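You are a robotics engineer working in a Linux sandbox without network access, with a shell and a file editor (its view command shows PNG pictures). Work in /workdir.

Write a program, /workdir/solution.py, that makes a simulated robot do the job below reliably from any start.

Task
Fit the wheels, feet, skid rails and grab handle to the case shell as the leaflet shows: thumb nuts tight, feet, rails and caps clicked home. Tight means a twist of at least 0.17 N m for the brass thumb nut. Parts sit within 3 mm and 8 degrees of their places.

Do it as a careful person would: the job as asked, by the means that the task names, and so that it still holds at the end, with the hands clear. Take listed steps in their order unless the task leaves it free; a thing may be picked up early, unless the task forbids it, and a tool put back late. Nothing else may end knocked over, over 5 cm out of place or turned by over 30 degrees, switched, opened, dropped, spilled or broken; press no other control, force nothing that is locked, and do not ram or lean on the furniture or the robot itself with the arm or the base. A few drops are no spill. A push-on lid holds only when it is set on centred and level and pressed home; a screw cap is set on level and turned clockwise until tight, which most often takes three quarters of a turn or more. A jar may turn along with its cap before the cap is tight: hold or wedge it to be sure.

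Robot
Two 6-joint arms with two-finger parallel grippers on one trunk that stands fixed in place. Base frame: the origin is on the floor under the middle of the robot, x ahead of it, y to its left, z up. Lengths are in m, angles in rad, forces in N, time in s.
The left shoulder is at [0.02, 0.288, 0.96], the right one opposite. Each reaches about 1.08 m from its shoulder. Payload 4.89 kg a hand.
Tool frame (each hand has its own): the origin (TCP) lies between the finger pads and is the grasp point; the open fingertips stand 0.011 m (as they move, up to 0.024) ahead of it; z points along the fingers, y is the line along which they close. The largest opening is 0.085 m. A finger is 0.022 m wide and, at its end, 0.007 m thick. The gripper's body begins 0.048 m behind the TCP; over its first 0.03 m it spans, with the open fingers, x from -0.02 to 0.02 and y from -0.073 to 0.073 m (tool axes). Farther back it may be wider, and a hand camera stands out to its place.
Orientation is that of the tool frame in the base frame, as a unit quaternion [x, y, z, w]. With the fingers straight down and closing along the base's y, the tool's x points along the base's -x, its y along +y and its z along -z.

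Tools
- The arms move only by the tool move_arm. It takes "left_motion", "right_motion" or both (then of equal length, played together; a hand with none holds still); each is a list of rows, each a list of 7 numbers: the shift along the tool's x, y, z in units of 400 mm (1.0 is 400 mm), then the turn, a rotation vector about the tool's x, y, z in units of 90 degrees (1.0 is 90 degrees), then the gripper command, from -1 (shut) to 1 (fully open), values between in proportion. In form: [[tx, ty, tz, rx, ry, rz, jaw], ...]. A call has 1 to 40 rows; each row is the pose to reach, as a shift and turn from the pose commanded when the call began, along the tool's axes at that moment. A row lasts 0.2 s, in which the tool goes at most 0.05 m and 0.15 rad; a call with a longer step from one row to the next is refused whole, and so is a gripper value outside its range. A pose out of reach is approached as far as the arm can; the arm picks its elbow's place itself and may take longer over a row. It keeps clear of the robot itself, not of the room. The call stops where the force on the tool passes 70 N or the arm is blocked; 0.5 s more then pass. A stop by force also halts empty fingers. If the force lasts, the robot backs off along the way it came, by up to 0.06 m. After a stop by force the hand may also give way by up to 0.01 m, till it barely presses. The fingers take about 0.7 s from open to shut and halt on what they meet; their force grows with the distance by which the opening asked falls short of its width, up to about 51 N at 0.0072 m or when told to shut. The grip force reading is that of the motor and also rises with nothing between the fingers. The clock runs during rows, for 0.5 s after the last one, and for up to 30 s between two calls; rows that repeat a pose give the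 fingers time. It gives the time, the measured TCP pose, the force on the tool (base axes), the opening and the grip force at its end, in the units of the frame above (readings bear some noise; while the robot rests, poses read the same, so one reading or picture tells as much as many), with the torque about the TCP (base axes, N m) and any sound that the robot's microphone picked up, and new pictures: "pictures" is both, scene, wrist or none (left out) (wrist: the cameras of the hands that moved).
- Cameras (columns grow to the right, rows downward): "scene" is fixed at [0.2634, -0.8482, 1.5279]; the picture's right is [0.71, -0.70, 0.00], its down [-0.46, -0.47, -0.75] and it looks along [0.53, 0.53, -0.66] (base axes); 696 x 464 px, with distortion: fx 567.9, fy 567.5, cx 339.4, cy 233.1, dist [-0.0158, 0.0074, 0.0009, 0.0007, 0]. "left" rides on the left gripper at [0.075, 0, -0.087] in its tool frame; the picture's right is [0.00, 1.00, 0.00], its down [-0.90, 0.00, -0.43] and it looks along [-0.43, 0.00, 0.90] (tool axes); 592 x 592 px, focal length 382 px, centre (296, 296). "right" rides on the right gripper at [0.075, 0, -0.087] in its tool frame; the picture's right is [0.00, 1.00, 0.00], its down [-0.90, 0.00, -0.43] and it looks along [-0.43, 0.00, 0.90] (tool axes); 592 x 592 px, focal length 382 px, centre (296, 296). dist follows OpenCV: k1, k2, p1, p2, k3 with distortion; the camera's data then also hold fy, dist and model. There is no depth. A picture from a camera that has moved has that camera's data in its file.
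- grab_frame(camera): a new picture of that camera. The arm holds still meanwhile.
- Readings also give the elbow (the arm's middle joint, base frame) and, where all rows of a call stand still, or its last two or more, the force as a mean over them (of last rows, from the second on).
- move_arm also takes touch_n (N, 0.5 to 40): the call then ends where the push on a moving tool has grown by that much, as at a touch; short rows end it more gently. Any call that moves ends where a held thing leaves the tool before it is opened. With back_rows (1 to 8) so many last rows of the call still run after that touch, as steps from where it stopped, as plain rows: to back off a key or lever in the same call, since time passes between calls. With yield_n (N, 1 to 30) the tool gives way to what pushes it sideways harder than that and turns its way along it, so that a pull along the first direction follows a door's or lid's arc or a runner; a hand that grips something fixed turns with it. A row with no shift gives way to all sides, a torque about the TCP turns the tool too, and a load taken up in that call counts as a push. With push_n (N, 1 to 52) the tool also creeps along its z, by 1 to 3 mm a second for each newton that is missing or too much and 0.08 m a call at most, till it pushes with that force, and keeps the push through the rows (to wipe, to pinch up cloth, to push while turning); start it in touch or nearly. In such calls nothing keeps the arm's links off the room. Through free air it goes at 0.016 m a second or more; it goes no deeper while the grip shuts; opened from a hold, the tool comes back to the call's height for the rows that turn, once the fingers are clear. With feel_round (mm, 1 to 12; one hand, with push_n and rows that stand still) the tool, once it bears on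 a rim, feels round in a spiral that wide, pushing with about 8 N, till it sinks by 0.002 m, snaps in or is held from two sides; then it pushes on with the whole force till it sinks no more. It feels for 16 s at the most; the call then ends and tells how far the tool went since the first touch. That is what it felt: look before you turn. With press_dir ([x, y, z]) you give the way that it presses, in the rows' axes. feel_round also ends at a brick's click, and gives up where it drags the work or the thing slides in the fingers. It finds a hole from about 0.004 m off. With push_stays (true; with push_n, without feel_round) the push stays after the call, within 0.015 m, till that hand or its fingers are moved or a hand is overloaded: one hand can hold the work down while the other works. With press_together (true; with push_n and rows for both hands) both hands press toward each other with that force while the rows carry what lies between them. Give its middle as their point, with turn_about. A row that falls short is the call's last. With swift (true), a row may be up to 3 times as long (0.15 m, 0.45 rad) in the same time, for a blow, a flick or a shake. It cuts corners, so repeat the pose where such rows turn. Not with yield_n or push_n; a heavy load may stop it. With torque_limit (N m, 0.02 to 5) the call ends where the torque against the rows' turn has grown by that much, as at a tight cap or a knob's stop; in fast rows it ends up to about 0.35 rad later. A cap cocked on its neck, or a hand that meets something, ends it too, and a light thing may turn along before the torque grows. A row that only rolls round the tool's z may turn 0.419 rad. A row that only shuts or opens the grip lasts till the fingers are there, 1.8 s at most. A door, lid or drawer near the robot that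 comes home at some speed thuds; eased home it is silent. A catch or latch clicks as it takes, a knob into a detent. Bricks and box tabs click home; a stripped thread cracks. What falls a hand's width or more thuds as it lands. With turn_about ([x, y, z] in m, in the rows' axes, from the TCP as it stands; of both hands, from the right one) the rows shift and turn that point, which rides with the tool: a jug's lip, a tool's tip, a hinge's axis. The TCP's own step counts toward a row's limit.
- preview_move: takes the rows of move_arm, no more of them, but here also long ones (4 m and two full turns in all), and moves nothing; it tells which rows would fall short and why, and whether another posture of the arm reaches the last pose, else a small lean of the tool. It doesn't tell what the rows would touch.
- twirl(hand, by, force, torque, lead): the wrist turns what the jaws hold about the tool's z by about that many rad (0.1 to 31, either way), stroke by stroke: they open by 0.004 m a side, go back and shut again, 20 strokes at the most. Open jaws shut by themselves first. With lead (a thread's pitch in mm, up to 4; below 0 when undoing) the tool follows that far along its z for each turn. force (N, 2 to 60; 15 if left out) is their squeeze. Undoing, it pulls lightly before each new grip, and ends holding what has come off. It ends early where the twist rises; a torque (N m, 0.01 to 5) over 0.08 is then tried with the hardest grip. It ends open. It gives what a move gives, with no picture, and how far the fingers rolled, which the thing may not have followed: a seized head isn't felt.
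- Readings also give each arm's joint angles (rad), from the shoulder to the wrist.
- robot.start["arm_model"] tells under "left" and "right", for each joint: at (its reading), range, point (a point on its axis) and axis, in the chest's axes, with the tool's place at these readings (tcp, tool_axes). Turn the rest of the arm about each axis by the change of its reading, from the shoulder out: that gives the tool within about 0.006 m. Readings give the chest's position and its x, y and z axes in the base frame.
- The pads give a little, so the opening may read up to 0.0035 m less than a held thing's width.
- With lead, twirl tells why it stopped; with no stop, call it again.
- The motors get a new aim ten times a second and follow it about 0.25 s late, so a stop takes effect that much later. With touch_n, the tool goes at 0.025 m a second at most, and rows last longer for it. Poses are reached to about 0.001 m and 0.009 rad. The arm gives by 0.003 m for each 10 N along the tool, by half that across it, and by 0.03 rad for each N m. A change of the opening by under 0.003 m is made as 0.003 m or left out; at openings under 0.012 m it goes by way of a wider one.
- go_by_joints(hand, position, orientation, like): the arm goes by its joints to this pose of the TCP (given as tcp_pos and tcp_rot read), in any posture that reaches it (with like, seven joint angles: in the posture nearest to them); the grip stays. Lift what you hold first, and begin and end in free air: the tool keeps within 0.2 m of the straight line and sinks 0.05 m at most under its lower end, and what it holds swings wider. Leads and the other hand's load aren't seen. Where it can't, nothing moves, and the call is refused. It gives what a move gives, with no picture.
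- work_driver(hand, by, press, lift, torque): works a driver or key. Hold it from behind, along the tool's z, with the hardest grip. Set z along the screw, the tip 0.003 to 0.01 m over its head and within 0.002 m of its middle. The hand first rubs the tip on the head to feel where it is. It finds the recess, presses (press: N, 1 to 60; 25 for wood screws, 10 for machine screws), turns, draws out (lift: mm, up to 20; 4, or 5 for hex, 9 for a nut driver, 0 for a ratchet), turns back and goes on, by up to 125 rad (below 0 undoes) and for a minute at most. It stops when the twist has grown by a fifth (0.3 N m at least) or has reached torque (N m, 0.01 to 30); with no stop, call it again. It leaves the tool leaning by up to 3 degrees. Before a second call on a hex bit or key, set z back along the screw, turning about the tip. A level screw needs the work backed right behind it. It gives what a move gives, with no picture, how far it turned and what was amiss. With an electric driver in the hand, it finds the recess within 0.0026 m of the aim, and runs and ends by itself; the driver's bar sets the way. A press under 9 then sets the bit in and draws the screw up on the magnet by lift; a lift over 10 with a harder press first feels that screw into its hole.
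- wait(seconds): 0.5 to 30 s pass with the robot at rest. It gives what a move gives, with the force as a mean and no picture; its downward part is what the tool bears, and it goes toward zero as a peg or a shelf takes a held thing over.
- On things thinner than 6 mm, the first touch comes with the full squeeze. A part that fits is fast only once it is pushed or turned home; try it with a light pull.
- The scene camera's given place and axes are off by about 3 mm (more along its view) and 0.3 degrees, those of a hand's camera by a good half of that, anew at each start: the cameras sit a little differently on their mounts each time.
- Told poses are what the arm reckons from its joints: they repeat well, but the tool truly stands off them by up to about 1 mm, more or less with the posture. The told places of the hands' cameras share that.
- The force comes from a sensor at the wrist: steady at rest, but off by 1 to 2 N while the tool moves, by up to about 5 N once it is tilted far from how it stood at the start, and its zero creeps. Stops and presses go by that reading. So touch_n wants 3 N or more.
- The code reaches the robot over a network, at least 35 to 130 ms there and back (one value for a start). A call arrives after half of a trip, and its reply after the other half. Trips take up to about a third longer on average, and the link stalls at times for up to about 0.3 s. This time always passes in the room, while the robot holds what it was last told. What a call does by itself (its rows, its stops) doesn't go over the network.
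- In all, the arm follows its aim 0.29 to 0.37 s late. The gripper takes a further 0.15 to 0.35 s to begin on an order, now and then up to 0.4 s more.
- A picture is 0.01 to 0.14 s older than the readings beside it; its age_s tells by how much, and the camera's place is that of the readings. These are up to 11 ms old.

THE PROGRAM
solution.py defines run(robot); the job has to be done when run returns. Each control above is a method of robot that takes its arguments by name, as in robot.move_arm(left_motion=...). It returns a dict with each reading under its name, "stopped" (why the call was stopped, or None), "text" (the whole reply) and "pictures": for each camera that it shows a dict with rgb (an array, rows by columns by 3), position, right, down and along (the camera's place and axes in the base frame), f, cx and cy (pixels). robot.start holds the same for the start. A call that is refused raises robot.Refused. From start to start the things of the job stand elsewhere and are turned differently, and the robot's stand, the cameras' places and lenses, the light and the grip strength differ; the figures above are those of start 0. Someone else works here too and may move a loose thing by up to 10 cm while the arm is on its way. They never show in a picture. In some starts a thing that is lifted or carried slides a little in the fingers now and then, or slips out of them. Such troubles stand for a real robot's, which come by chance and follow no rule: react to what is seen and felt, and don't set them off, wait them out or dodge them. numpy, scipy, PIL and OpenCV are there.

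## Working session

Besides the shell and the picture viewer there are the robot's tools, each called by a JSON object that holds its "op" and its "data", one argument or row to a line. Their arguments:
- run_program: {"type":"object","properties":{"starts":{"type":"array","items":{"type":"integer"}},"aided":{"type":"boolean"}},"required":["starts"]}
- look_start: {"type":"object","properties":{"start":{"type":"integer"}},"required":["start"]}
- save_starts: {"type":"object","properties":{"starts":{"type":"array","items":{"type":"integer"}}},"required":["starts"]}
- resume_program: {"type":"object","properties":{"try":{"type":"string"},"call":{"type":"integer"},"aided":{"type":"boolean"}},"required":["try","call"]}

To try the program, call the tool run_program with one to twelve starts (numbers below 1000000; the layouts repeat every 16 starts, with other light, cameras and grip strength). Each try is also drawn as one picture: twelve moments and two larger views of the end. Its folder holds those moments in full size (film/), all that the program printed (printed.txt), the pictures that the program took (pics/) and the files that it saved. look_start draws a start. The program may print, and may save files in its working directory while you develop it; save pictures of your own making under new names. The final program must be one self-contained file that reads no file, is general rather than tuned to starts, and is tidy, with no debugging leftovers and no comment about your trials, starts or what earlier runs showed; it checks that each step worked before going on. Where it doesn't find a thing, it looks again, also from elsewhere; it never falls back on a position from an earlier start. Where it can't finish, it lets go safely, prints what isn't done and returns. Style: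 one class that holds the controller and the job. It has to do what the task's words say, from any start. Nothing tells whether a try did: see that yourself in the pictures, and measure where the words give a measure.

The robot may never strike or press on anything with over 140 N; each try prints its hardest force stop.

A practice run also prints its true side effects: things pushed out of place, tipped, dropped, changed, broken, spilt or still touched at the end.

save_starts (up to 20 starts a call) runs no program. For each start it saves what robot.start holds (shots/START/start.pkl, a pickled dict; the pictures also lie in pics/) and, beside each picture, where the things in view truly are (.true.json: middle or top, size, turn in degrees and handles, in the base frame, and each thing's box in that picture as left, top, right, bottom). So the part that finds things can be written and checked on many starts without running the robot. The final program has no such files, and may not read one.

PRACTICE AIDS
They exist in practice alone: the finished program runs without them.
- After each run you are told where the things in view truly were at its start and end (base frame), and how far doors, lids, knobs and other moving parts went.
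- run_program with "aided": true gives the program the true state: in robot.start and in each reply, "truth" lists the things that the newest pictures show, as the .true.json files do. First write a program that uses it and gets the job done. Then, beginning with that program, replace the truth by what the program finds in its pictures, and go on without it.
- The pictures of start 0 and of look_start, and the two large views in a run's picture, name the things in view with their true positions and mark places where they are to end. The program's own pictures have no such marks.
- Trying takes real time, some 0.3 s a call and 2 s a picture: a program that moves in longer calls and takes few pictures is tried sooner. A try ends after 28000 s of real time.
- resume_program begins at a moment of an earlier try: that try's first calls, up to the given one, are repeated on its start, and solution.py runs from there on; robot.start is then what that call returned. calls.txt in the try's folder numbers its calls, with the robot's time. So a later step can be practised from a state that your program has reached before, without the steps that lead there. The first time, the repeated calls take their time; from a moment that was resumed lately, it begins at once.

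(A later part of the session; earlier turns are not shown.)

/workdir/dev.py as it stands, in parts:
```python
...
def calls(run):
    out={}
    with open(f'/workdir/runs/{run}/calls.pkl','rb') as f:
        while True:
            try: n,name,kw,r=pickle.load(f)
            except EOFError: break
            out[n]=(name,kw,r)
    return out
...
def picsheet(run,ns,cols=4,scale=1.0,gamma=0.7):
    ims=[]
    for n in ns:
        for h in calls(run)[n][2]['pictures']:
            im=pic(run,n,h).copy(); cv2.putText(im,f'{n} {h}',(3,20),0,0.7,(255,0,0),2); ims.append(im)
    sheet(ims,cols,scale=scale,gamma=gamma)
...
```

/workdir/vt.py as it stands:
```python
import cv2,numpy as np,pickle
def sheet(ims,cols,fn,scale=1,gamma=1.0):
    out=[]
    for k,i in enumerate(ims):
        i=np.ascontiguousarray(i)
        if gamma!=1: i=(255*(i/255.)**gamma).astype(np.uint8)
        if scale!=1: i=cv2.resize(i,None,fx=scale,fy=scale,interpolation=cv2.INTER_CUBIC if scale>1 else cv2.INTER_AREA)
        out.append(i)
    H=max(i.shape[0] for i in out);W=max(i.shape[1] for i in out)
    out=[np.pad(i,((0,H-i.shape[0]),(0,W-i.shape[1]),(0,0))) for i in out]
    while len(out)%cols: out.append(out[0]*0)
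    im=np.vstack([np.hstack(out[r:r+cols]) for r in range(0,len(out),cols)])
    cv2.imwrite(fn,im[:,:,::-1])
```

{"op": "resume_program", "data": {
  "try": "024_start49",
  "call": 498
}}

```text
start 49: the program ran to its end; ended at 4312 s after 503 calls; force stops 0; side effects: none; picture: runs/026_start49/film.png
truly, at the start (base frame, m): teal case shell middle [0.827, -0.063, 0.785], turned 86.0 degrees; black wheel housing middle [0.799, 0.168, 0.759], turned 93.0 degrees; orange case wheel middle [0.968, -0.313, 0.78], turned 166.0 degrees; grey axle keeper middle [0.954, 0.268, 0.759], turned -90.0 degrees; black wheel housing middle [0.771, 0.267, 0.759], turned -98.0 degrees; orange case wheel middle [0.946, -0.401, 0.78], turned 166.0 degrees; grey axle keeper middle [0.954, 0.178, 0.759], turned -90.0 degrees; black grab handle middle [0.725, -0.356, 0.757], turned -82.0 degrees; black case foot middle [0.827, -0.287, 0.754], turned -162.0 degrees; grey skid rail middle [1.019, 0.386, 0.748], turned 72.0 degrees; red handle cap middle [0.961, -0.514, 0.747], turned -10.0 degrees; black case foot middle [0.844, -0.361, 0.754], turned 142.0 degrees; grey skid rail middle [0.844, 0.442, 0.748], turned 97.0 degrees; red handle cap middle [0.826, -0.42, 0.747], turned -164.0 degrees; brass thumb nut middle [1.096, -0.429, 0.746], turned 162.0 degrees; brass thumb nut middle [0.869, -0.445, 0.746], turned -91.0 degrees
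truly, at the end (base frame, m): teal case shell middle [0.778, -0.069, 0.785], turned 92.0 degrees; black wheel housing middle [0.755, -0.204, 0.799], turned -88.0 degrees; orange case wheel middle [0.746, 0.066, 0.814], turned -178.0 degrees; grey axle keeper middle [0.746, 0.065, 0.821], turned -88.0 degrees; black wheel housing middle [0.746, 0.066, 0.799], turned -88.0 degrees; orange case wheel middle [0.756, -0.204, 0.814], turned -178.0 degrees; grey axle keeper middle [0.755, -0.204, 0.821], turned -88.0 degrees; black grab handle middle [0.792, -0.545, 0.757], turned -90.0 degrees; black case foot middle [0.859, -0.201, 0.813], turned -65.0 degrees; grey skid rail middle [0.84, 0.417, 0.8], turned 90.0 degrees; red handle cap middle [0.961, -0.514, 0.747], turned -10.0 degrees; black case foot middle [0.85, 0.069, 0.813], turned -154.0 degrees; grey skid rail middle [0.748, 0.002, 0.788], turned 92.0 degrees; red handle cap middle [0.826, -0.42, 0.747], turned -164.0 degrees; brass thumb nut middle [0.798, 0.067, 0.83], turned 122.0 degrees; brass thumb nut middle [0.703, -0.206, 0.83], turned -130.0 degrees
Setback: the rail is not where it was set down
Setback: no rail is to be seen
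Setback: no rail is to be seen
Setback: no rail is to be seen
Setback: no rail is to be seen
Setback: no rail is to be seen
Setback: no rail is to be seen
Setback: no rail is to be seen
Setback: no rail is to be seen
Setback: no rail is to be seen
Setback: no rail is to be seen
Setback: no rail is to be seen
Setback: no rail is to be seen
Setback: no rail is to be seen
Setback: no rail is to be seen
Setback: no rail is to be seen
Setback: no rail is to be seen
Setback: no rail is to be seen
Setback: no way to bring the rail to its seat
The result False
```

```bash
cd /workdir; grep -v "^    \|stroke\|twist\|duel\|shell \|identified" runs/026_start49/log.txt | cut -c1-170 | head -36;  grep -v "^    \|stroke\|twist\|duel\|shell \|identified" runs/026_start49/log.txt | cut -c1-170 | tail -14; python - <<'E'
from dev import *
R='026_start49'
ns=[n for n in sorted(calls(R)) if calls(R)[n][0]!='start' and calls(R)[n][2]['pictures']]
picsheet(R,ns[13:20]+ns[26:33],cols=5,scale=0.62)
E
```

```text
[512 1530s] missing [('rail', 1)]
[516 1546s] identify rail [1.03 0.25 0.76] => 0.79/0.70 [-0.99  0.08 -0.1 ] | 0.76/0.68[ 0.9  0.1 -0.4] 0.78/0.63[-0.5  0.1  0.8]
[516 1546s] ===== survey
[516 1546s] shift rail left 3.293 from [-0.99  0.08 -0.1 ] to [0. 1. 0.] tilt 45.648
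[519 1579s] seen rail e0.61 c0.92 [ 0.86 -1.08 -0.  ] [ 0.   -0.    0.06] 
[521 1587s] near rail e0.40 c0.56 [ 0.44  0.63 -0.  ] [ 0.    0.   -0.17] 
[522 1589s] down to grasp None 0.864
[523 1591s] gripped rail e0.72 c0.57 [ 0.06  1.11 -0.24] [ 0.34  0.28 -0.13] open 16.0
[525 1603s] in hand rail e0.78 c0.85 [ 1.4  -0.01  1.16] [-0.33 -0.03 -0.19] open 16.0
[527 1607s] set down rail [0.85 0.42 0.8 ] [0. 1. 0.] -1.5 1.162
[533 1628s] identify rail [0.84 0.42 0.8 ] => 0.26/-0.11 [-0.37 -0.91 -0.19] | 0.27/-0.10[-0.1  0.9  0.4] 0.26/-0.11[-0.4  0.9 -0.1]
Setback: the rail is not where it was set down
[546 1692s] missing [('rail', 1)]
[550 1710s] identify rail [ 0.73 -0.35  0.76] => 0.40/0.21 [-0.93  0.01  0.38] | 0.41/0.17[-0.7  0.  -0.8] 0.41/0.17[-0.7  0.  -0.8]
[555 1743s] identify rail [0.86 0.07 0.83] => 0.45/0.27 [-0.02  1.    0.06] | 0.22/-0.15[ 0.1  1.  -0.1] 0.22/-0.15[ 0.1  1.  -0.1]
[560 1772s] identify rail [ 0.86 -0.2   0.83] => 0.25/-0.12 [ 0.02  0.98 -0.18] | 0.22/-0.15[-0.2  1.  -0.1] 0.21/-0.16[-0.  1.  0.]
[560 1772s] ===== survey
Setback: no rail is to be seen
[572 1835s] missing [('rail', 1)]
[576 1854s] identify rail [ 0.72 -0.35  0.76] => 0.42/0.24 [1.   0.01 0.08] | 0.41/0.26[-0.  0.  1.] 0.40/0.10[-0.  0.  1.]
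[579 1879s] identify rail [ 0.73 -0.07  0.79] => 0.38/0.01 [ 0.29 -0.29  0.91] | 0.35/-0.02[-0.9 -0.2 -0.5] 0.28/-0.04[-1. -0.  0.]
[584 1920s] identify rail [0.86 0.07 0.83] => 0.30/-0.07 [-0.05 -0.99  0.12] | 0.29/-0.08[-0.1 -1.  -0.2] 0.22/-0.15[-0.1 -1.  -0.1]
[584 1920s] ===== survey
Setback: no rail is to be seen
[598 1984s] missing [('rail', 1)]
[602 2002s] identify rail [ 0.72 -0.35  0.76] => 0.39/0.02 [-0.93 -0.01  0.37] | 0.36/-0.01[ 0.9 -0.  -0.4] 0.36/-0.01[ 0.9  0.  -0.4]
[605 2027s] identify rail [ 0.73 -0.07  0.79] => 0.34/0.08 [-0.48 -0.49 -0.72] | 0.32/0.07[ 0.1 -0.5 -0.9] 0.32/0.07[ 0.1 -0.5 -0.9]
[610 2068s] identify rail [0.86 0.07 0.83] => 0.21/-0.16 [0.05 1.   0.01] | 0.10/-0.20[-0. -0.  1.] 0.17/-0.20[-0.   1.   0.2]
[610 2068s] ===== survey
Setback: no rail is to be seen
[625 2138s] missing [('rail', 1)]
[630 2162s] identify rail [ 0.73 -0.07  0.79] => 0.48/0.36 [-1. -0. -0.] | 0.21/0.03[ 0. -0.  1.] 0.31/0.01[0. 0. 1.]
[634 2194s] identify rail [ 0.86 -0.2   0.83] => 0.19/-0.18 [-0.02 -0.99 -0.12] | 0.21/-0.16[-0.   1.   0.1] 0.21/-0.16[-0.   1.   0.1]
[638 2227s] identify rail [0.85 0.07 0.83] => 0.16/-0.21 [-0.14  0.97  0.18] | 0.17/-0.20[-0.2  1.  -0.1] 0.16/-0.21[-0.1  1.  -0.1]
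[638 2227s] ===== survey
Setback: no rail is to be seen
Setback: no rail is to be seen
[981 4208s] missing [('rail', 1)]
[985 4227s] identify rail [ 0.73 -0.34  0.75] => 0.81/0.58 [-0.92 -0.36  0.13] | 0.65/0.47[ 1.  -0.3  0.1] 0.63/0.45[ 1.  -0.3  0.1]
[985 4227s] ===== survey
[985 4227s] shift handle right 0.002 from [-0.  0.  1.] to [0. 0. 1.] tilt 0.0
[986 4251s] seen handle e0.60 c0.95 [0.36 0.19 0.  ] [ 0.   -0.   -0.02] 
[987 4254s] near handle e0.45 c0.84 [0.61 0.36 0.  ] [0.   0.   0.05] 
[988 4256s] down to grasp None 0.162
[989 4259s] gripped handle e0.45 c0.84 [0.4  0.03 0.14] [-0.39  0.43 -0.2 ] open 80.0
[990 4262s] in hand handle e0.50 c0.99 [-0.18 -0.11  0.06] [ 0.04 -0.09 -0.04] open 80.0
[992 4267s] set down handle [ 0.79 -0.54  0.74] [0. 0. 1.] -1.5 0.605
[997 4282s] identify handle [ 0.79 -0.54  0.76] => 0.76/0.77 [-0.  0.  1.] | 0.40/0.20[ 0.  0. -1.] 0.41/0.19[ 0.1 -0.1 -1. ]
Setback: no way to bring the rail to its seat
The result False
```

View /workdir/v/a.png

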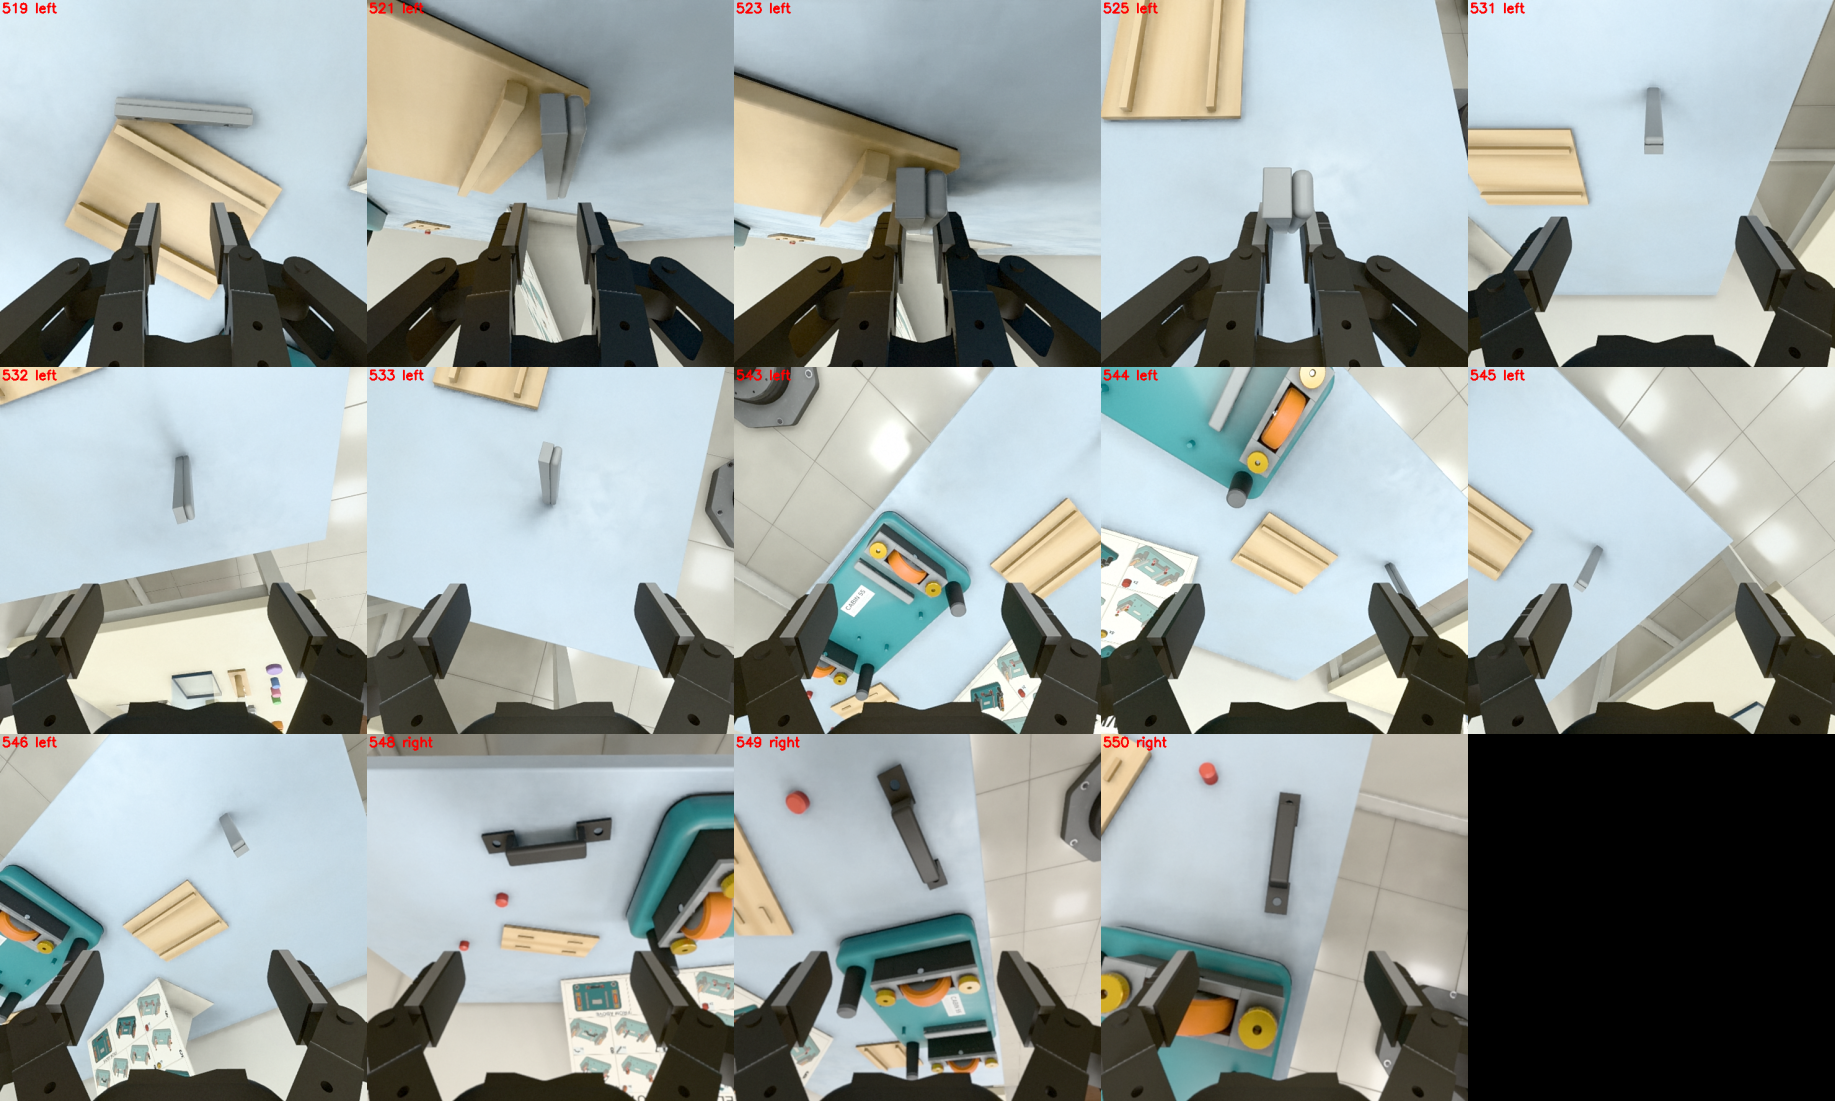

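```bash
cd /workdir && wc -l src/*.py && cat src/a_geo.py src/b_arm.py
```

```text
   210 src/a_geo.py
    90 src/b_arm.py
   178 src/c_kit.py
   337 src/d_see.py
   141 src/e_plan.py
   425 src/f_job.py
   544 src/g_job.py
  1925 total
"""Fits wheels, feet, skid rails and grab handle to a case shell, in the leaflet's order.

The hand cameras find every part by its colour and measure it by fitting the edges of its shape. The shell is slid
to where the arms reach all its studs. Each part is then picked up, measured in the fingers, lined up with its seat,
let down by touch, pressed or screwed home, and checked in a picture.
"""
import math
from functools import lru_cache
from itertools import product, takewhile
from types import SimpleNamespace as Record

import cv2
import numpy as np
from scipy.spatial import ConvexHull, KDTree
from scipy.spatial.transform import Rotation

MM = 0.001
DEGREE = math.pi / 180
EX, EY, EZ = np.eye(3)
HANDS = ('left', 'right')


# ---------------------------------------------------------------- poses

def frame(position=(0, 0, 0), axes=None):
    pose = np.eye(4)
    pose[:3, 3] = position
    if axes is not None:
        pose[:3, :3] = axes
    return pose


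def turn(vector):
    return cv2.Rodrigues(np.asarray(vector, float))[0]


def turn_vector(axes):
    return Rotation.from_matrix(axes).as_rotvec()


def spin(angle, axis=EZ):
    return frame(axes=turn(axis * angle))


def inverse(pose):
    return frame(-pose[:3, :3].T @ pose[:3, 3], pose[:3, :3].T)


def apply(pose, points):
    return np.asarray(points) @ pose[:3, :3].T + pose[:3, 3]


def shifted(pose, shift):
    moved = np.array(pose)
    moved[..., :3, 3] += shift
    return moved


def turned(pose, vector, centre):
    """The pose turned about a point."""
    axes = turn(vector)
    return frame(centre + axes @ (pose[:3, 3] - centre), axes @ pose[:3, :3])


def unit(vector):
    return vector / np.linalg.norm(vector, axis=-1, keepdims=True)


def swing(start, end):
    """The shortest turn that brings one direction to another."""
    axis = np.cross(start, end)
    sine = np.linalg.norm(axis)
    return (axis / sine if sine > 1e-9 else EY) * math.atan2(sine, start @ end)


def line(start, end, step=45 * MM, angle=0.13):
    """Poses on the straight way from one pose to another, the first left out."""
    shift, vector = end[:3, 3] - start[:3, 3], turn_vector(end[:3, :3] @ start[:3, :3].T)
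    count = math.ceil(max(np.linalg.norm(shift) / step, np.linalg.norm(vector) / angle, 0.5))
    return [frame(start[:3, 3] + shift * k / count, turn(vector * k / count) @ start[:3, :3])
            for k in range(1, count + 1)]


# ---------------------------------------------------------------- shapes (given in mm)

def box(x0, x1, y0, y1, z0, z1):
    return np.array([(x, y, z) for x in (x0, x1) for y in (y0, y1) for z in (z0, z1)], float)


def ring(radius, z, x=0, y=0, sides=40):
    angle = np.arange(sides) * 2 * np.pi / sides
    return np.c_[x + radius * np.cos(angle), y + radius * np.sin(angle), np.full(sides, z)]


def lathe(profile, x=0, y=0, sides=40):
    return np.vstack([ring(radius, z, x, y, sides) for radius, z in profile])


def rectangle(x0, x1, y0, y1, z):
    return np.array([(x0, y0, z), (x1, y0, z), (x1, y1, z), (x0, y1, z)], float)


def rounded(half_x, half_y, corner, z0, z1, fillet):
    """A block with round corners and a round top edge."""
    levels = [(corner, z0)] + [(corner - fillet * (1 - math.cos(a)) + 0.01, z1 - fillet * (1 - math.sin(a)))
                               for a in np.linspace(0, np.pi / 2, 6)]
    return np.vstack([lathe(levels, sx * (half_x - corner), sy * (half_y - corner), 28)
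                      for sx in (-1, 1) for sy in (-1, 1)])


def mirrored(solids, axis):
    """The solids and their mirror images across one axis."""
    return list(solids) + [solid * (1 - 2 * axis) for solid in solids]


def depth_in(planes, points):
    """How far points lie outside a convex solid; below zero inside."""
    return (points @ planes[:, :3].T + planes[:, 3]).max(-1)


def outside(body, points):
    return np.min([depth_in(planes, points) for planes in body.planes], axis=0)


def lattice(low, high, step):
    """Evenly spread points that fill a box."""
    axes = [np.linspace(a, b, math.ceil((b - a) / step) + 1) for a, b in zip(low, high)]
    return np.stack(np.meshgrid(*axes, indexing='ij'), -1).reshape(-1, len(axes))


def solid_body(solids):
    """A body of convex solids."""
    hulls = [ConvexHull(points * MM) for points in solids]
    corners = [hull.points[hull.vertices] for hull in hulls]
    middles = [(c.min(0) + c.max(0)) / 2 for c in corners]
    vertices = np.vstack(corners)
    middle = (vertices.min(0) + vertices.max(0)) / 2
    return Record(hulls=hulls, planes=[np.unique(hull.equations.round(7), axis=0) for hull in hulls],
                  corners=corners, middles=middles, vertices=vertices, middle=middle,
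                  radii=[np.linalg.norm(c - m, axis=1).max() for c, m in zip(corners, middles)],
                  radius=np.linalg.norm(vertices - middle, axis=1).max())


def edged_body(solids, marks=(), faint=(), step=1.5):
    """A body with sample points on its edges and on the marks on its faces. Faint solids show no usable edges."""
    body = solid_body(list(solids) + list(faint))
    samples = []

    def sample(a, b, face_a, face_b, sharp, least=0.0):
        count = max(1, round(np.linalg.norm(b - a) / (step * MM)))
        along = (np.arange(count)[:, None] + 0.5) / count
        weight = max(np.linalg.norm(b - a) / count / (step * MM), least)
        return np.c_[a + along * (b - a), np.tile(np.r_[unit(b - a), face_a, face_b, sharp, weight], (count, 1))]

    for index, hull in enumerate(body.hulls[:len(solids)]):
        own = []
        for face, (corners, neighbours) in enumerate(zip(hull.simplices, hull.neighbors)):
            for k, other in enumerate(neighbours):
                bend = hull.equations[face, :3] @ hull.equations[other, :3]
                if other > face and bend < 0.99999:
                    a, b = hull.points[np.delete(corners, k)]
                    own.append(sample(a, b, hull.equations[face, :3], hull.equations[other, :3], bend < 0.85))
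        own = np.vstack(own)
        for other, planes in enumerate(body.planes):
            if other != index:
                own = own[depth_in(planes, own[:, :3]) > 0.05 * MM]
        samples.append(own)
    for outline, normal in marks:
        samples += [sample(a * MM, b * MM, normal, normal, True, 0.6) for a, b in zip(outline, np.roll(outline, 1, 0))]
    samples = np.vstack(samples)
    body.points, body.tangents, body.face_a, body.face_b = np.split(samples[:, :12], 4, axis=1)
    body.sharp, body.weights = samples[:, 12] > 0, samples[:, 13]
    return body


def skin(solids, step):
    """Points spread over the faces of convex solids."""
    points = []
    for hull in solid_body(solids).hulls:
        for a, b, c in hull.points[hull.simplices]:
            count = math.ceil(max(np.linalg.norm(side) for side in (b - a, c - a, c - b)) / (step * MM))
            points += [a + (i * (b - a) + j * (c - a)) / count for i in range(count + 1) for j in range(count + 1 - i)]
    points = np.array(points)
    return points[np.unique(np.round(points / (0.7 * step * MM)), axis=0, return_index=True)[1]]


def hidden(points, eye, body, pose, margin=-0.15 * MM):
    """Which points the body, grown by the margin, hides from the eye."""
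    back = inverse(pose)
    points, eye = apply(back, points), apply(back, eye)
    rays = points - eye
    squares = (rays ** 2).sum(1)

    def passing(middle, radius):
        closest = np.clip(rays @ (middle - eye) / squares, 0, 1)
        return ((eye + closest[:, None] * rays - middle) ** 2).sum(1) < (radius + 2 * abs(margin)) ** 2

    result = np.zeros(len(points), bool)
    if not passing(body.middle, body.radius).any():
        return result
    for planes, middle, radius in zip(body.planes, body.middles, body.radii):
        near = np.flatnonzero(passing(middle, radius) & ~result)
        if len(near):
            start = planes[:, :3] @ eye + planes[:, 3] - margin
            slope = rays[near] @ planes[:, :3].T
            crossing = -start / np.where(np.abs(slope) < 1e-12, 1e-12, slope)
            enter = np.where(slope < 0, crossing, 0).max(1)
            leave = np.where(slope >= 0, crossing, 1).min(1)
            result[near] = enter < np.minimum(leave, 1)
    return result


# ---------------------------------------------------------------- the arms

ARM_BASE = np.array([0.06, -0.42, 0.96])
UPPER_ARM, FOREARM, SIDE_STEP, WRIST, HAND = 0.425, 0.392, 0.134, 0.1, 0.242
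JOINT_LOW = np.array([-2.8, -1.5, 0.25, -1.0, 0.4, -2.9])
JOINT_HIGH = np.array([2.8, 1.85, 2.7, 3.0, 2.75, 2.9])
MIRROR = {'left': np.array([1.0, -1, 1]), 'right': np.ones(3)}
FULL_OPENING = 85 * MM
CAMERA = np.array([75, 0, -87]) * MM
DOWN = turn(EY * math.pi)


def arm_posture(hand, poses):
    """For tool poses, the joint angles (NaN out of reach) and the places of the wrist's three housings."""
    mirror = MIRROR[hand]
    axes = poses[..., :3, :3] * np.outer(mirror, mirror)
    ahead = axes[..., 2]
    outer = poses[..., :3, 3] * mirror - ARM_BASE - HAND * ahead
    with np.errstate(invalid='ignore'):
        pan = np.arctan2(outer[..., 1], outer[..., 0]) - np.arcsin(SIDE_STEP / np.hypot(outer[..., 0], outer[..., 1]))
        out = np.stack([np.cos(pan), np.sin(pan), 0 * pan], -1)
        side = np.cross(EZ, out)
        link = unit(np.cross(ahead, side))
        inner = outer - WRIST * link
        far, high = (inner * out).sum(-1), inner[..., 2]
        elbow = np.arccos((far ** 2 + high ** 2 - UPPER_ARM ** 2 - FOREARM ** 2) / (2 * UPPER_ARM * FOREARM))
        lift = np.arctan2(far, high) - np.arctan2(FOREARM * np.sin(elbow), UPPER_ARM + FOREARM * np.cos(elbow))
        joints = np.stack([pan, lift, elbow, lift + elbow - np.arctan2(-link[..., 2], (link * out).sum(-1)),
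                           np.arccos((ahead * side).sum(-1)),
                           np.arctan2((link * axes[..., 1]).sum(-1), -(link * axes[..., 0]).sum(-1))], -1)
    return joints, (np.stack([outer, inner, inner - SIDE_STEP * side], -2) + ARM_BASE) * mirror


def tool_pose(hand, joints):
    pan, lift, elbow, tilt, bend, roll = joints
    out, side = np.array([math.cos(pan), math.sin(pan), 0]), np.array([-math.sin(pan), math.cos(pan), 0])
    link = math.cos(lift + elbow - tilt) * out - math.sin(lift + elbow - tilt) * EZ
    ahead = math.cos(bend) * side + math.sin(bend) * np.cross(side, link)
    across = -math.cos(roll) * link - math.sin(roll) * np.cross(ahead, link)
    position = ARM_BASE + SIDE_STEP * side + WRIST * link + HAND * ahead
    for length, angle in ((UPPER_ARM, lift), (FOREARM, lift + elbow)):
        position = position + length * (math.sin(angle) * out + math.cos(angle) * EZ)
    mirror = MIRROR[hand]
    return frame(position * mirror, np.c_[across, np.cross(ahead, across), ahead] * np.outer(mirror, mirror))


def reachable(hand, poses):
    joints = arm_posture(hand, poses)[0]
    return ((joints > JOINT_LOW) & (joints < JOINT_HIGH)).all(-1)


def within_reach(hand, pose):
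    """The pose, drawn level toward the arm's base until the arm spans the distance."""
    inward = unit((ARM_BASE * MIRROR[hand] - pose[:3, 3]) * (1, 1, 0))
    options = shifted(np.tile(pose, (200, 1, 1)), np.arange(200)[:, None] * 2 * MM * inward)
    return options[np.argmax(arm_posture(hand, options)[0][:, 2] > JOINT_LOW[2] - 0.05)]


def fingertip(opening):
    """How far the fingertips stand ahead of the tool's origin."""
    return math.sqrt((57.1 * MM) ** 2 - (opening / 2 - 4.9 * MM) ** 2) - 32.9 * MM


@lru_cache(None)
def gripper_solids(millimetres):
    """The fingers at an opening, and the rest of the hand."""
    half, tip = millimetres / 2, fingertip(millimetres * MM) / MM
    knuckle = [(13, half + 2, tip - 38), (13, half + 14, tip - 38), (13, half + 30, tip - 44),
               (18, half + 2, tip - 55), (13, half + 31, tip - 52), (19.5, 7, -80),
               (14, 61 + 0.08 * millimetres, -60 - 0.33 * millimetres)]
    fingers = [box(-11, 11, half, half + 7, tip - 37.5, tip), box(-7.5, 7.5, half + 5, half + 12, tip - 40, tip - 7)]
    rest_of_hand = [np.vstack([rectangle(-20, 20, -21, 21, -48), box(-30, 30, -40, 40, -105, -78)]),
                    lathe([(38, -200), (38, -100)], sides=12), box(-56, -30, -16, 16, -126, -79),
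                    np.array([(x, y, z) for y in (-16, 16) for x, z in ((64, -91), (84, -80), (100, -108), (79, -119))])]
    return mirrored(fingers, EY), mirrored([np.vstack(mirrored([np.array(knuckle)], EX))], EY) + rest_of_hand


@lru_cache(None)
def gripper_body(millimetres):
    """What of the hand can stand in its camera's picture."""
    fingers, others = gripper_solids(millimetres)
    return solid_body(fingers + others[:3])


@lru_cache(None)
def gripper_points(millimetres):
    fingers, others = gripper_solids(millimetres)
    return skin(fingers, 5), skin(others, 10)
```

```bash
cd /workdir && cat src/c_kit.py
```

```text
# ---------------------------------------------------------------- the kit (given in mm)

TABLE = 0.74
SHELL_TOP = 40
UNSEEN, BLUE, DARK, GREY, WHITE, TEAL, RED, ORANGE, BRASS, WOOD = range(10)
STUDS = [(x, y) for x in (-135.5, 135.5) for y in (-24.2, 80)]
STUD_HOLES = [(0, -52.1), (0, 52.1)]
WHEEL_PLACES = [(x, 27.9) for x in (-135.5, 135.5)]
FOOT_PEGS = [(x, -76) for x in (-135.5, 135.5)]
HANDLE_PEGS = [(x, -68.1) for x in (-54.2, 54.2)]
RAIL_PEGS = [(x, y) for x in (-72.5, 72.5) for y in (-12, 68)]
PEGS = [(FOOT_PEGS, 6, 54), (HANDLE_PEGS, 4, 55.7), (RAIL_PEGS, 3.2, 48)]
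TYRE = ((32, 3), (31.7, 6.5), (30.8, 8.8), (29.5, 10.2), (27.8, 11), (26, 11.1))
HALF_TURN = [spin(0), spin(math.pi)]
CORNERS = (0, -5, 5, -9, 9)
ROUND = [spin(k * 15 * DEGREE) for k in range(24)]


def holes(radius, places, top, bottom=0):
    return [(ring(radius, z, x, y, 24), normal) for x, y in places for z, normal in ((top, EZ), (bottom, -EZ))]


def pegs(places, radius, top, bottom=38):
    return [lathe([(radius, bottom), (radius, top - 2), (radius - 1.1, top)], x, y, 16) for x, y in places]


def seats(places, height, axes=None):
    return [frame(np.array([x, y, height]) * MM, axes) for x, y in places]


def rest(body, up):
    """The pose of a body that lies on the table with one of its directions upward."""
    axes = turn(swing(unit(np.array(up, float)), EZ))
    middle = axes @ body.middle
    return frame((-middle[0], -middle[1], TABLE - (body.vertices @ axes[2]).min()), axes)


def grip(point, across, width, bites, asides=(0,), angles=range(0, 360, 5), alongs=(0,)):
    """The ways to pinch a thing at a point, or some mm along its y from there: tool poses in its frame, from some
    angles round the line along which the fingers close, with the fingertips so many mm past the point and so many
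    aside of it."""
    across, holds, costs = unit(np.array(across, float)), [], []
    first = -EZ if abs(across[2]) < 0.5 else EX
    first = unit(first - across * (first @ across))
    for angle, bite, aside, along, side in product(angles, bites, asides, alongs, (across, -across)):
        ahead = turn(across * angle * DEGREE) @ first
        holds.append(frame((point + along * EY) * MM, np.c_[np.cross(side, ahead), side, ahead])
                     @ frame((aside * MM, 0, bite * MM - fingertip(width * MM))))
        costs.append(0.4 * bites.index(bite) / len(bites) + 0.04 * abs(aside) + 0.02 * along)
    return Record(point=np.array(point) * MM, width=width * MM, least=(width - 4) * MM, holds=np.array(holds),
                  costs=np.array(costs))


def rough_grips(body, pose):
    """Level pinches across the outline of a thing as it lies. The thing may turn in the fingers as they shut."""
    grips = []
    for yaw in range(0, 180, 5):
        across = pose[:3, :3].T @ turn(EZ * yaw * DEGREE)[0]
        spread = (body.vertices - body.middle) @ across
        middle = body.middle + across * (spread.max() + spread.min()) / 2
        grips.append((middle / MM, across, np.ptp(spread) / MM))
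    grips = [grip(*facts, (8, 4, 0, -4), (0, -8, 8)) for facts in sorted(grips, key=lambda facts: facts[2])[:3]]
    return [Record(**{**vars(pinch), 'least': 3 * MM}) for pinch in grips if pinch.width < FULL_OPENING - 8 * MM]


def tipped(degrees):
    return math.sin(degrees * DEGREE), 0, math.cos(degrees * DEGREE)


def turns_matter(sort, pose):
    """Whether a thing in this pose looks different when it is turned about the upright."""
    return len(sort.spins) < len(ROUND) or abs(pose[2, 2]) < 0.99


def same_way_up(sort, pose, other):
    return max((pose @ symmetry)[2, :3] @ other[2, :3] for symmetry in sort.spins) > math.cos(12 * DEGREE)


def nearest_rest(sort, pose):
    return max(sort.rests, key=lambda way: max((pose @ symmetry)[2, :3] @ way[2, :3] for symmetry in sort.spins))


def stages_to(sort, pose):
    """The ways to set a thing down, from its first way to the one in which it lies or will come to rest."""
    resting = nearest_rest(sort, pose)
    return [*takewhile(lambda stage: not same_way_up(sort, stage, resting), sort.stages), resting]


def yawed(sort, resting, spot):
    """The poses of a thing that rests in one way at a spot, turned all round."""
    return [shifted(spin(yaw * DEGREE) @ resting, (*spot, 0))
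            for yaw in (range(0, 360, 45) if turns_matter(sort, resting) else [0])]


def kind(name, body, colours, count, ups, stages=(), level=0, trim=(), drop=0, clicks=(), **facts):
    """One sort of thing. It rests with one of its ups upward, and comes with the first, so many mm above the table.
    A fallen one is righted by way of the stages, the nearest to its first way first. It is seated with the first of
    its grips."""
    return Record(name=name, body=body, colours=colours, trim=trim, count=count, drop=drop, clicks=clicks,
                  rests=[rest(body, up) for up in ups], stages=[rest(body, up) for up in (ups[0], *stages)],
                  comes=shifted(rest(body, ups[0]), EZ * level * MM), **facts)


SHELL = kind(
    'shell', edged_body(
        [rounded(170, 102, 21.5, 0, 40, 6.5)] + pegs(STUDS, 3.1, 91.1, 81),
        [(rectangle(-35.3, 35.3, 24.9, 55.4, 40), EZ)]
        + [(ring(radius - 1.25, top, x, y, 20), EZ) for places, radius, top in PEGS for x, y in places],
        pegs(STUDS, 2.9, 83) + [peg for sizes in PEGS for peg in pegs(*sizes)], step=2.5),
    (TEAL,), 1, [EZ], trim=(WHITE, DARK, GREY, ORANGE, BRASS, RED), spins=[spin(0)],
    grips=[grip((x, y, 62), EX, 40, (10, 4)) for x, y in WHEEL_PLACES])
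KEEPER_RACK = Record(
    name='keeper rack', colours=(WOOD,), trim=(),
    body=solid_body([box(-86, 86, -71, 71, 0, 5)] + mirrored([box(-81, 81, 37, 47, 5, 17)], EY)))
WHEEL_RACK = Record(
    name='wheel rack', colours=(WOOD,), trim=(),
    body=solid_body([box(-86, 86, -41, 41, 0, 6)] + mirrored([box(30, 60, -23, 23, 5, 12)], EX)))
HOUSING = kind(
    'housing', edged_body(
        mirrored([box(-20, 20, 36.2, 66, 0, 38.6)], EY) + mirrored([box(13.1, 20, -4.7, 4.7, 0, 29.6)], EX)
        + mirrored(mirrored([box(13.1, 20, 4.7, 36.2, 0, 38.6)], EX), EY), holes(4, STUD_HOLES, 38.6)),
    (DARK,), 2, [EZ, -EZ, EX, EY], [EY], trim=(GREY,), spins=HALF_TURN, seats=seats(WHEEL_PLACES, SHELL_TOP),
    entry=51.1, slack=3,
    grips=[grip((0, 0, 22), EX, 40, (10, 4)), grip((0, 0, 19.3), EX, 40, (10, 2, -6), alongs=(0, 25, 48)),
           grip((0, 0, 19.3), EZ, 38.6, (10, 2, -6), alongs=(0, 25, 42))])
WHEEL = kind(
    'wheel', edged_body(
        [lathe([(radius, side * z) for radius, z in TYRE for side in (-1, 1)], sides=60),
         lathe([(3.9, -18.8), (3.9, 18.8)], sides=20)],
        holes(21.3, [(0, 0)], 11.1, -11.1)),
    (ORANGE,), 2, [EX, tipped(17.5)], level=8, trim=(GREY, DARK, WHITE),
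    spins=ROUND + [pose @ spin(math.pi, EX) for pose in ROUND],
    seats=seats(WHEEL_PLACES, 73.5, turn(-EY * math.pi / 2)),
    entry=9, slack=6.5, grips=[grip((0, 0, 0), EZ, 22, (-11, -14)), grip((0, 0, 0), EY, 64, (8, 4))])
KEEPER = kind(
    'keeper', edged_body(
        mirrored([box(-20, 20, 34.6, 66.1, -2.4, 2.4)], EY) + mirrored([box(13.1, 20, -34.6, 34.6, -2.4, 2.4)], EX),
        holes(3.8, STUD_HOLES, 2.4, -2.4)),
    (GREY,), 2, [EZ], level=17, spins=HALF_TURN + [pose @ spin(math.pi, EX) for pose in HALF_TURN],
    seats=seats(WHEEL_PLACES, 81), entry=12.5, slack=8, drop=4,
    grips=[grip((0, 0, 0), EX, 40, (5, 3, 1.5, 0)), grip((0, 0, 0), EX, 40, (5, 1.5, 0), alongs=(25, 50))])
NUT = kind(
    'thumb nut', edged_body([lathe([(12.5, 4.3), (12.5, 11.1), (12, 12)])],
                            holes(3.25, [(0, 0)], 12)
                            + [(ring(radius, z, sides=24), -EZ) for radius, z in ((4.4, 0), (7.5, 0), (7.6, 4.3))],
                            [lathe([(7.5, 0), (7.5, 4.7)], sides=24)], step=1),
    (BRASS, WOOD), 4, [EZ, -EZ, EX], [tipped(35), tipped(68), EX], trim=(WHITE,), spins=ROUND,
    seats=seats(STUDS, 83.6), entry=7.5, slack=9,
    grips=[grip((0, 0, 8), EY, 24, (6, 4, 2), angles=[0]), grip((0, 0, 8), EY, 24, (5, 3, 1.5), CORNERS)])
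FOOT = kind(
    'foot', edged_body([lathe([(14.9, 0), (14.9, 12), (12.4, 58.3), (12.4, 63.2), (9.55, 66)])],
                       [(ring(6.5, 0), -EZ)], step=1),
    (DARK,), 2, [(1, 0, -0.057), EZ, -EZ], trim=(GREY,), spins=ROUND, seats=seats(FOOT_PEGS, SHELL_TOP),
    entry=14, slack=9, clicks=[(0, 0, 66)], grips=[grip((0, 0, 36), EY, 27.5, (10, 6, 3))])
RAIL = kind(
    'rail', edged_body([np.vstack([box(-8, 8, -60, 60, 0, 9), rounded(8, 60, 3, 9, 15.7, 3)])],
                       [(ring(3.5, 0, 0, y), -EZ) for y in (-40, 40)]
                       + [(np.array([(8 * side, -57, 10), (8 * side, 57, 10)]), side * EX) for side in (-1, 1)]),
    (GREY, DARK), 2, [EZ, -EZ, EX, EY], [EY], spins=HALF_TURN, seats=seats([(-72.5, 28), (72.5, 28)], SHELL_TOP),
    entry=8, slack=5, clicks=[(0, 0, 15.7), (0, 40, 15.7), (0, -40, 15.7)],
    grips=[grip((0, 0, 9), EX, 16, (5, 3, 1, -1, -3)), grip((0, 0, 8), EX, 16, (5, 2, -1), alongs=(0, 25, 45)),
           grip((0, 0, 8), EZ, 15.7, (5, 2, -1), alongs=(0, 25, 48))])
HANDLE = kind(
    'handle', edged_body(
        mirrored([box(33, 67, -12, 12, 0, 5), box(33, 40, -10, 10, 5, 26)], EX)
        + [np.vstack([box(-40, 40, -10, 10, 26, 31.5), rectangle(-38, 38, -8, 8, 33.5)])],
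        holes(4.5, [(-54.2, 0), (54.2, 0)], 5)),
    (DARK,), 1, [EZ, -EZ, (0, 1, -0.075)], [(0, 0.3, 1), EY, tipped(70)], trim=(GREY,), spins=HALF_TURN,
    seats=seats([(0, -68.1)], SHELL_TOP), entry=15.7, slack=3,
    grips=[grip((0, 0, 29), EY, 20, (8, 4)), grip((0, 0, 20), EX, 80, (6, 3, 0), CORNERS)])
CAP = kind(
    'cap', edged_body([lathe([(9, 0), (9, 12.4), (6.6, 15)])], [(ring(4, 0), -EZ), (ring(5.6, 0), -EZ)], step=1),
    (RED,), 2, [EZ, -EZ, EX], [tipped(25), EX], trim=(GREY, ORANGE), spins=ROUND, seats=seats(HANDLE_PEGS, 45),
    entry=10.7, slack=7.5, clicks=[(0, 0, 15)],
    grips=[grip((0, 0, 8), EY, 18, (4, 2, 0), angles=range(-20, 21, 5)), grip((0, 0, 7), EY, 18, (4, 2), CORNERS)])
STEPS = (HOUSING, WHEEL, KEEPER, NUT, FOOT, RAIL, HANDLE, CAP)
```

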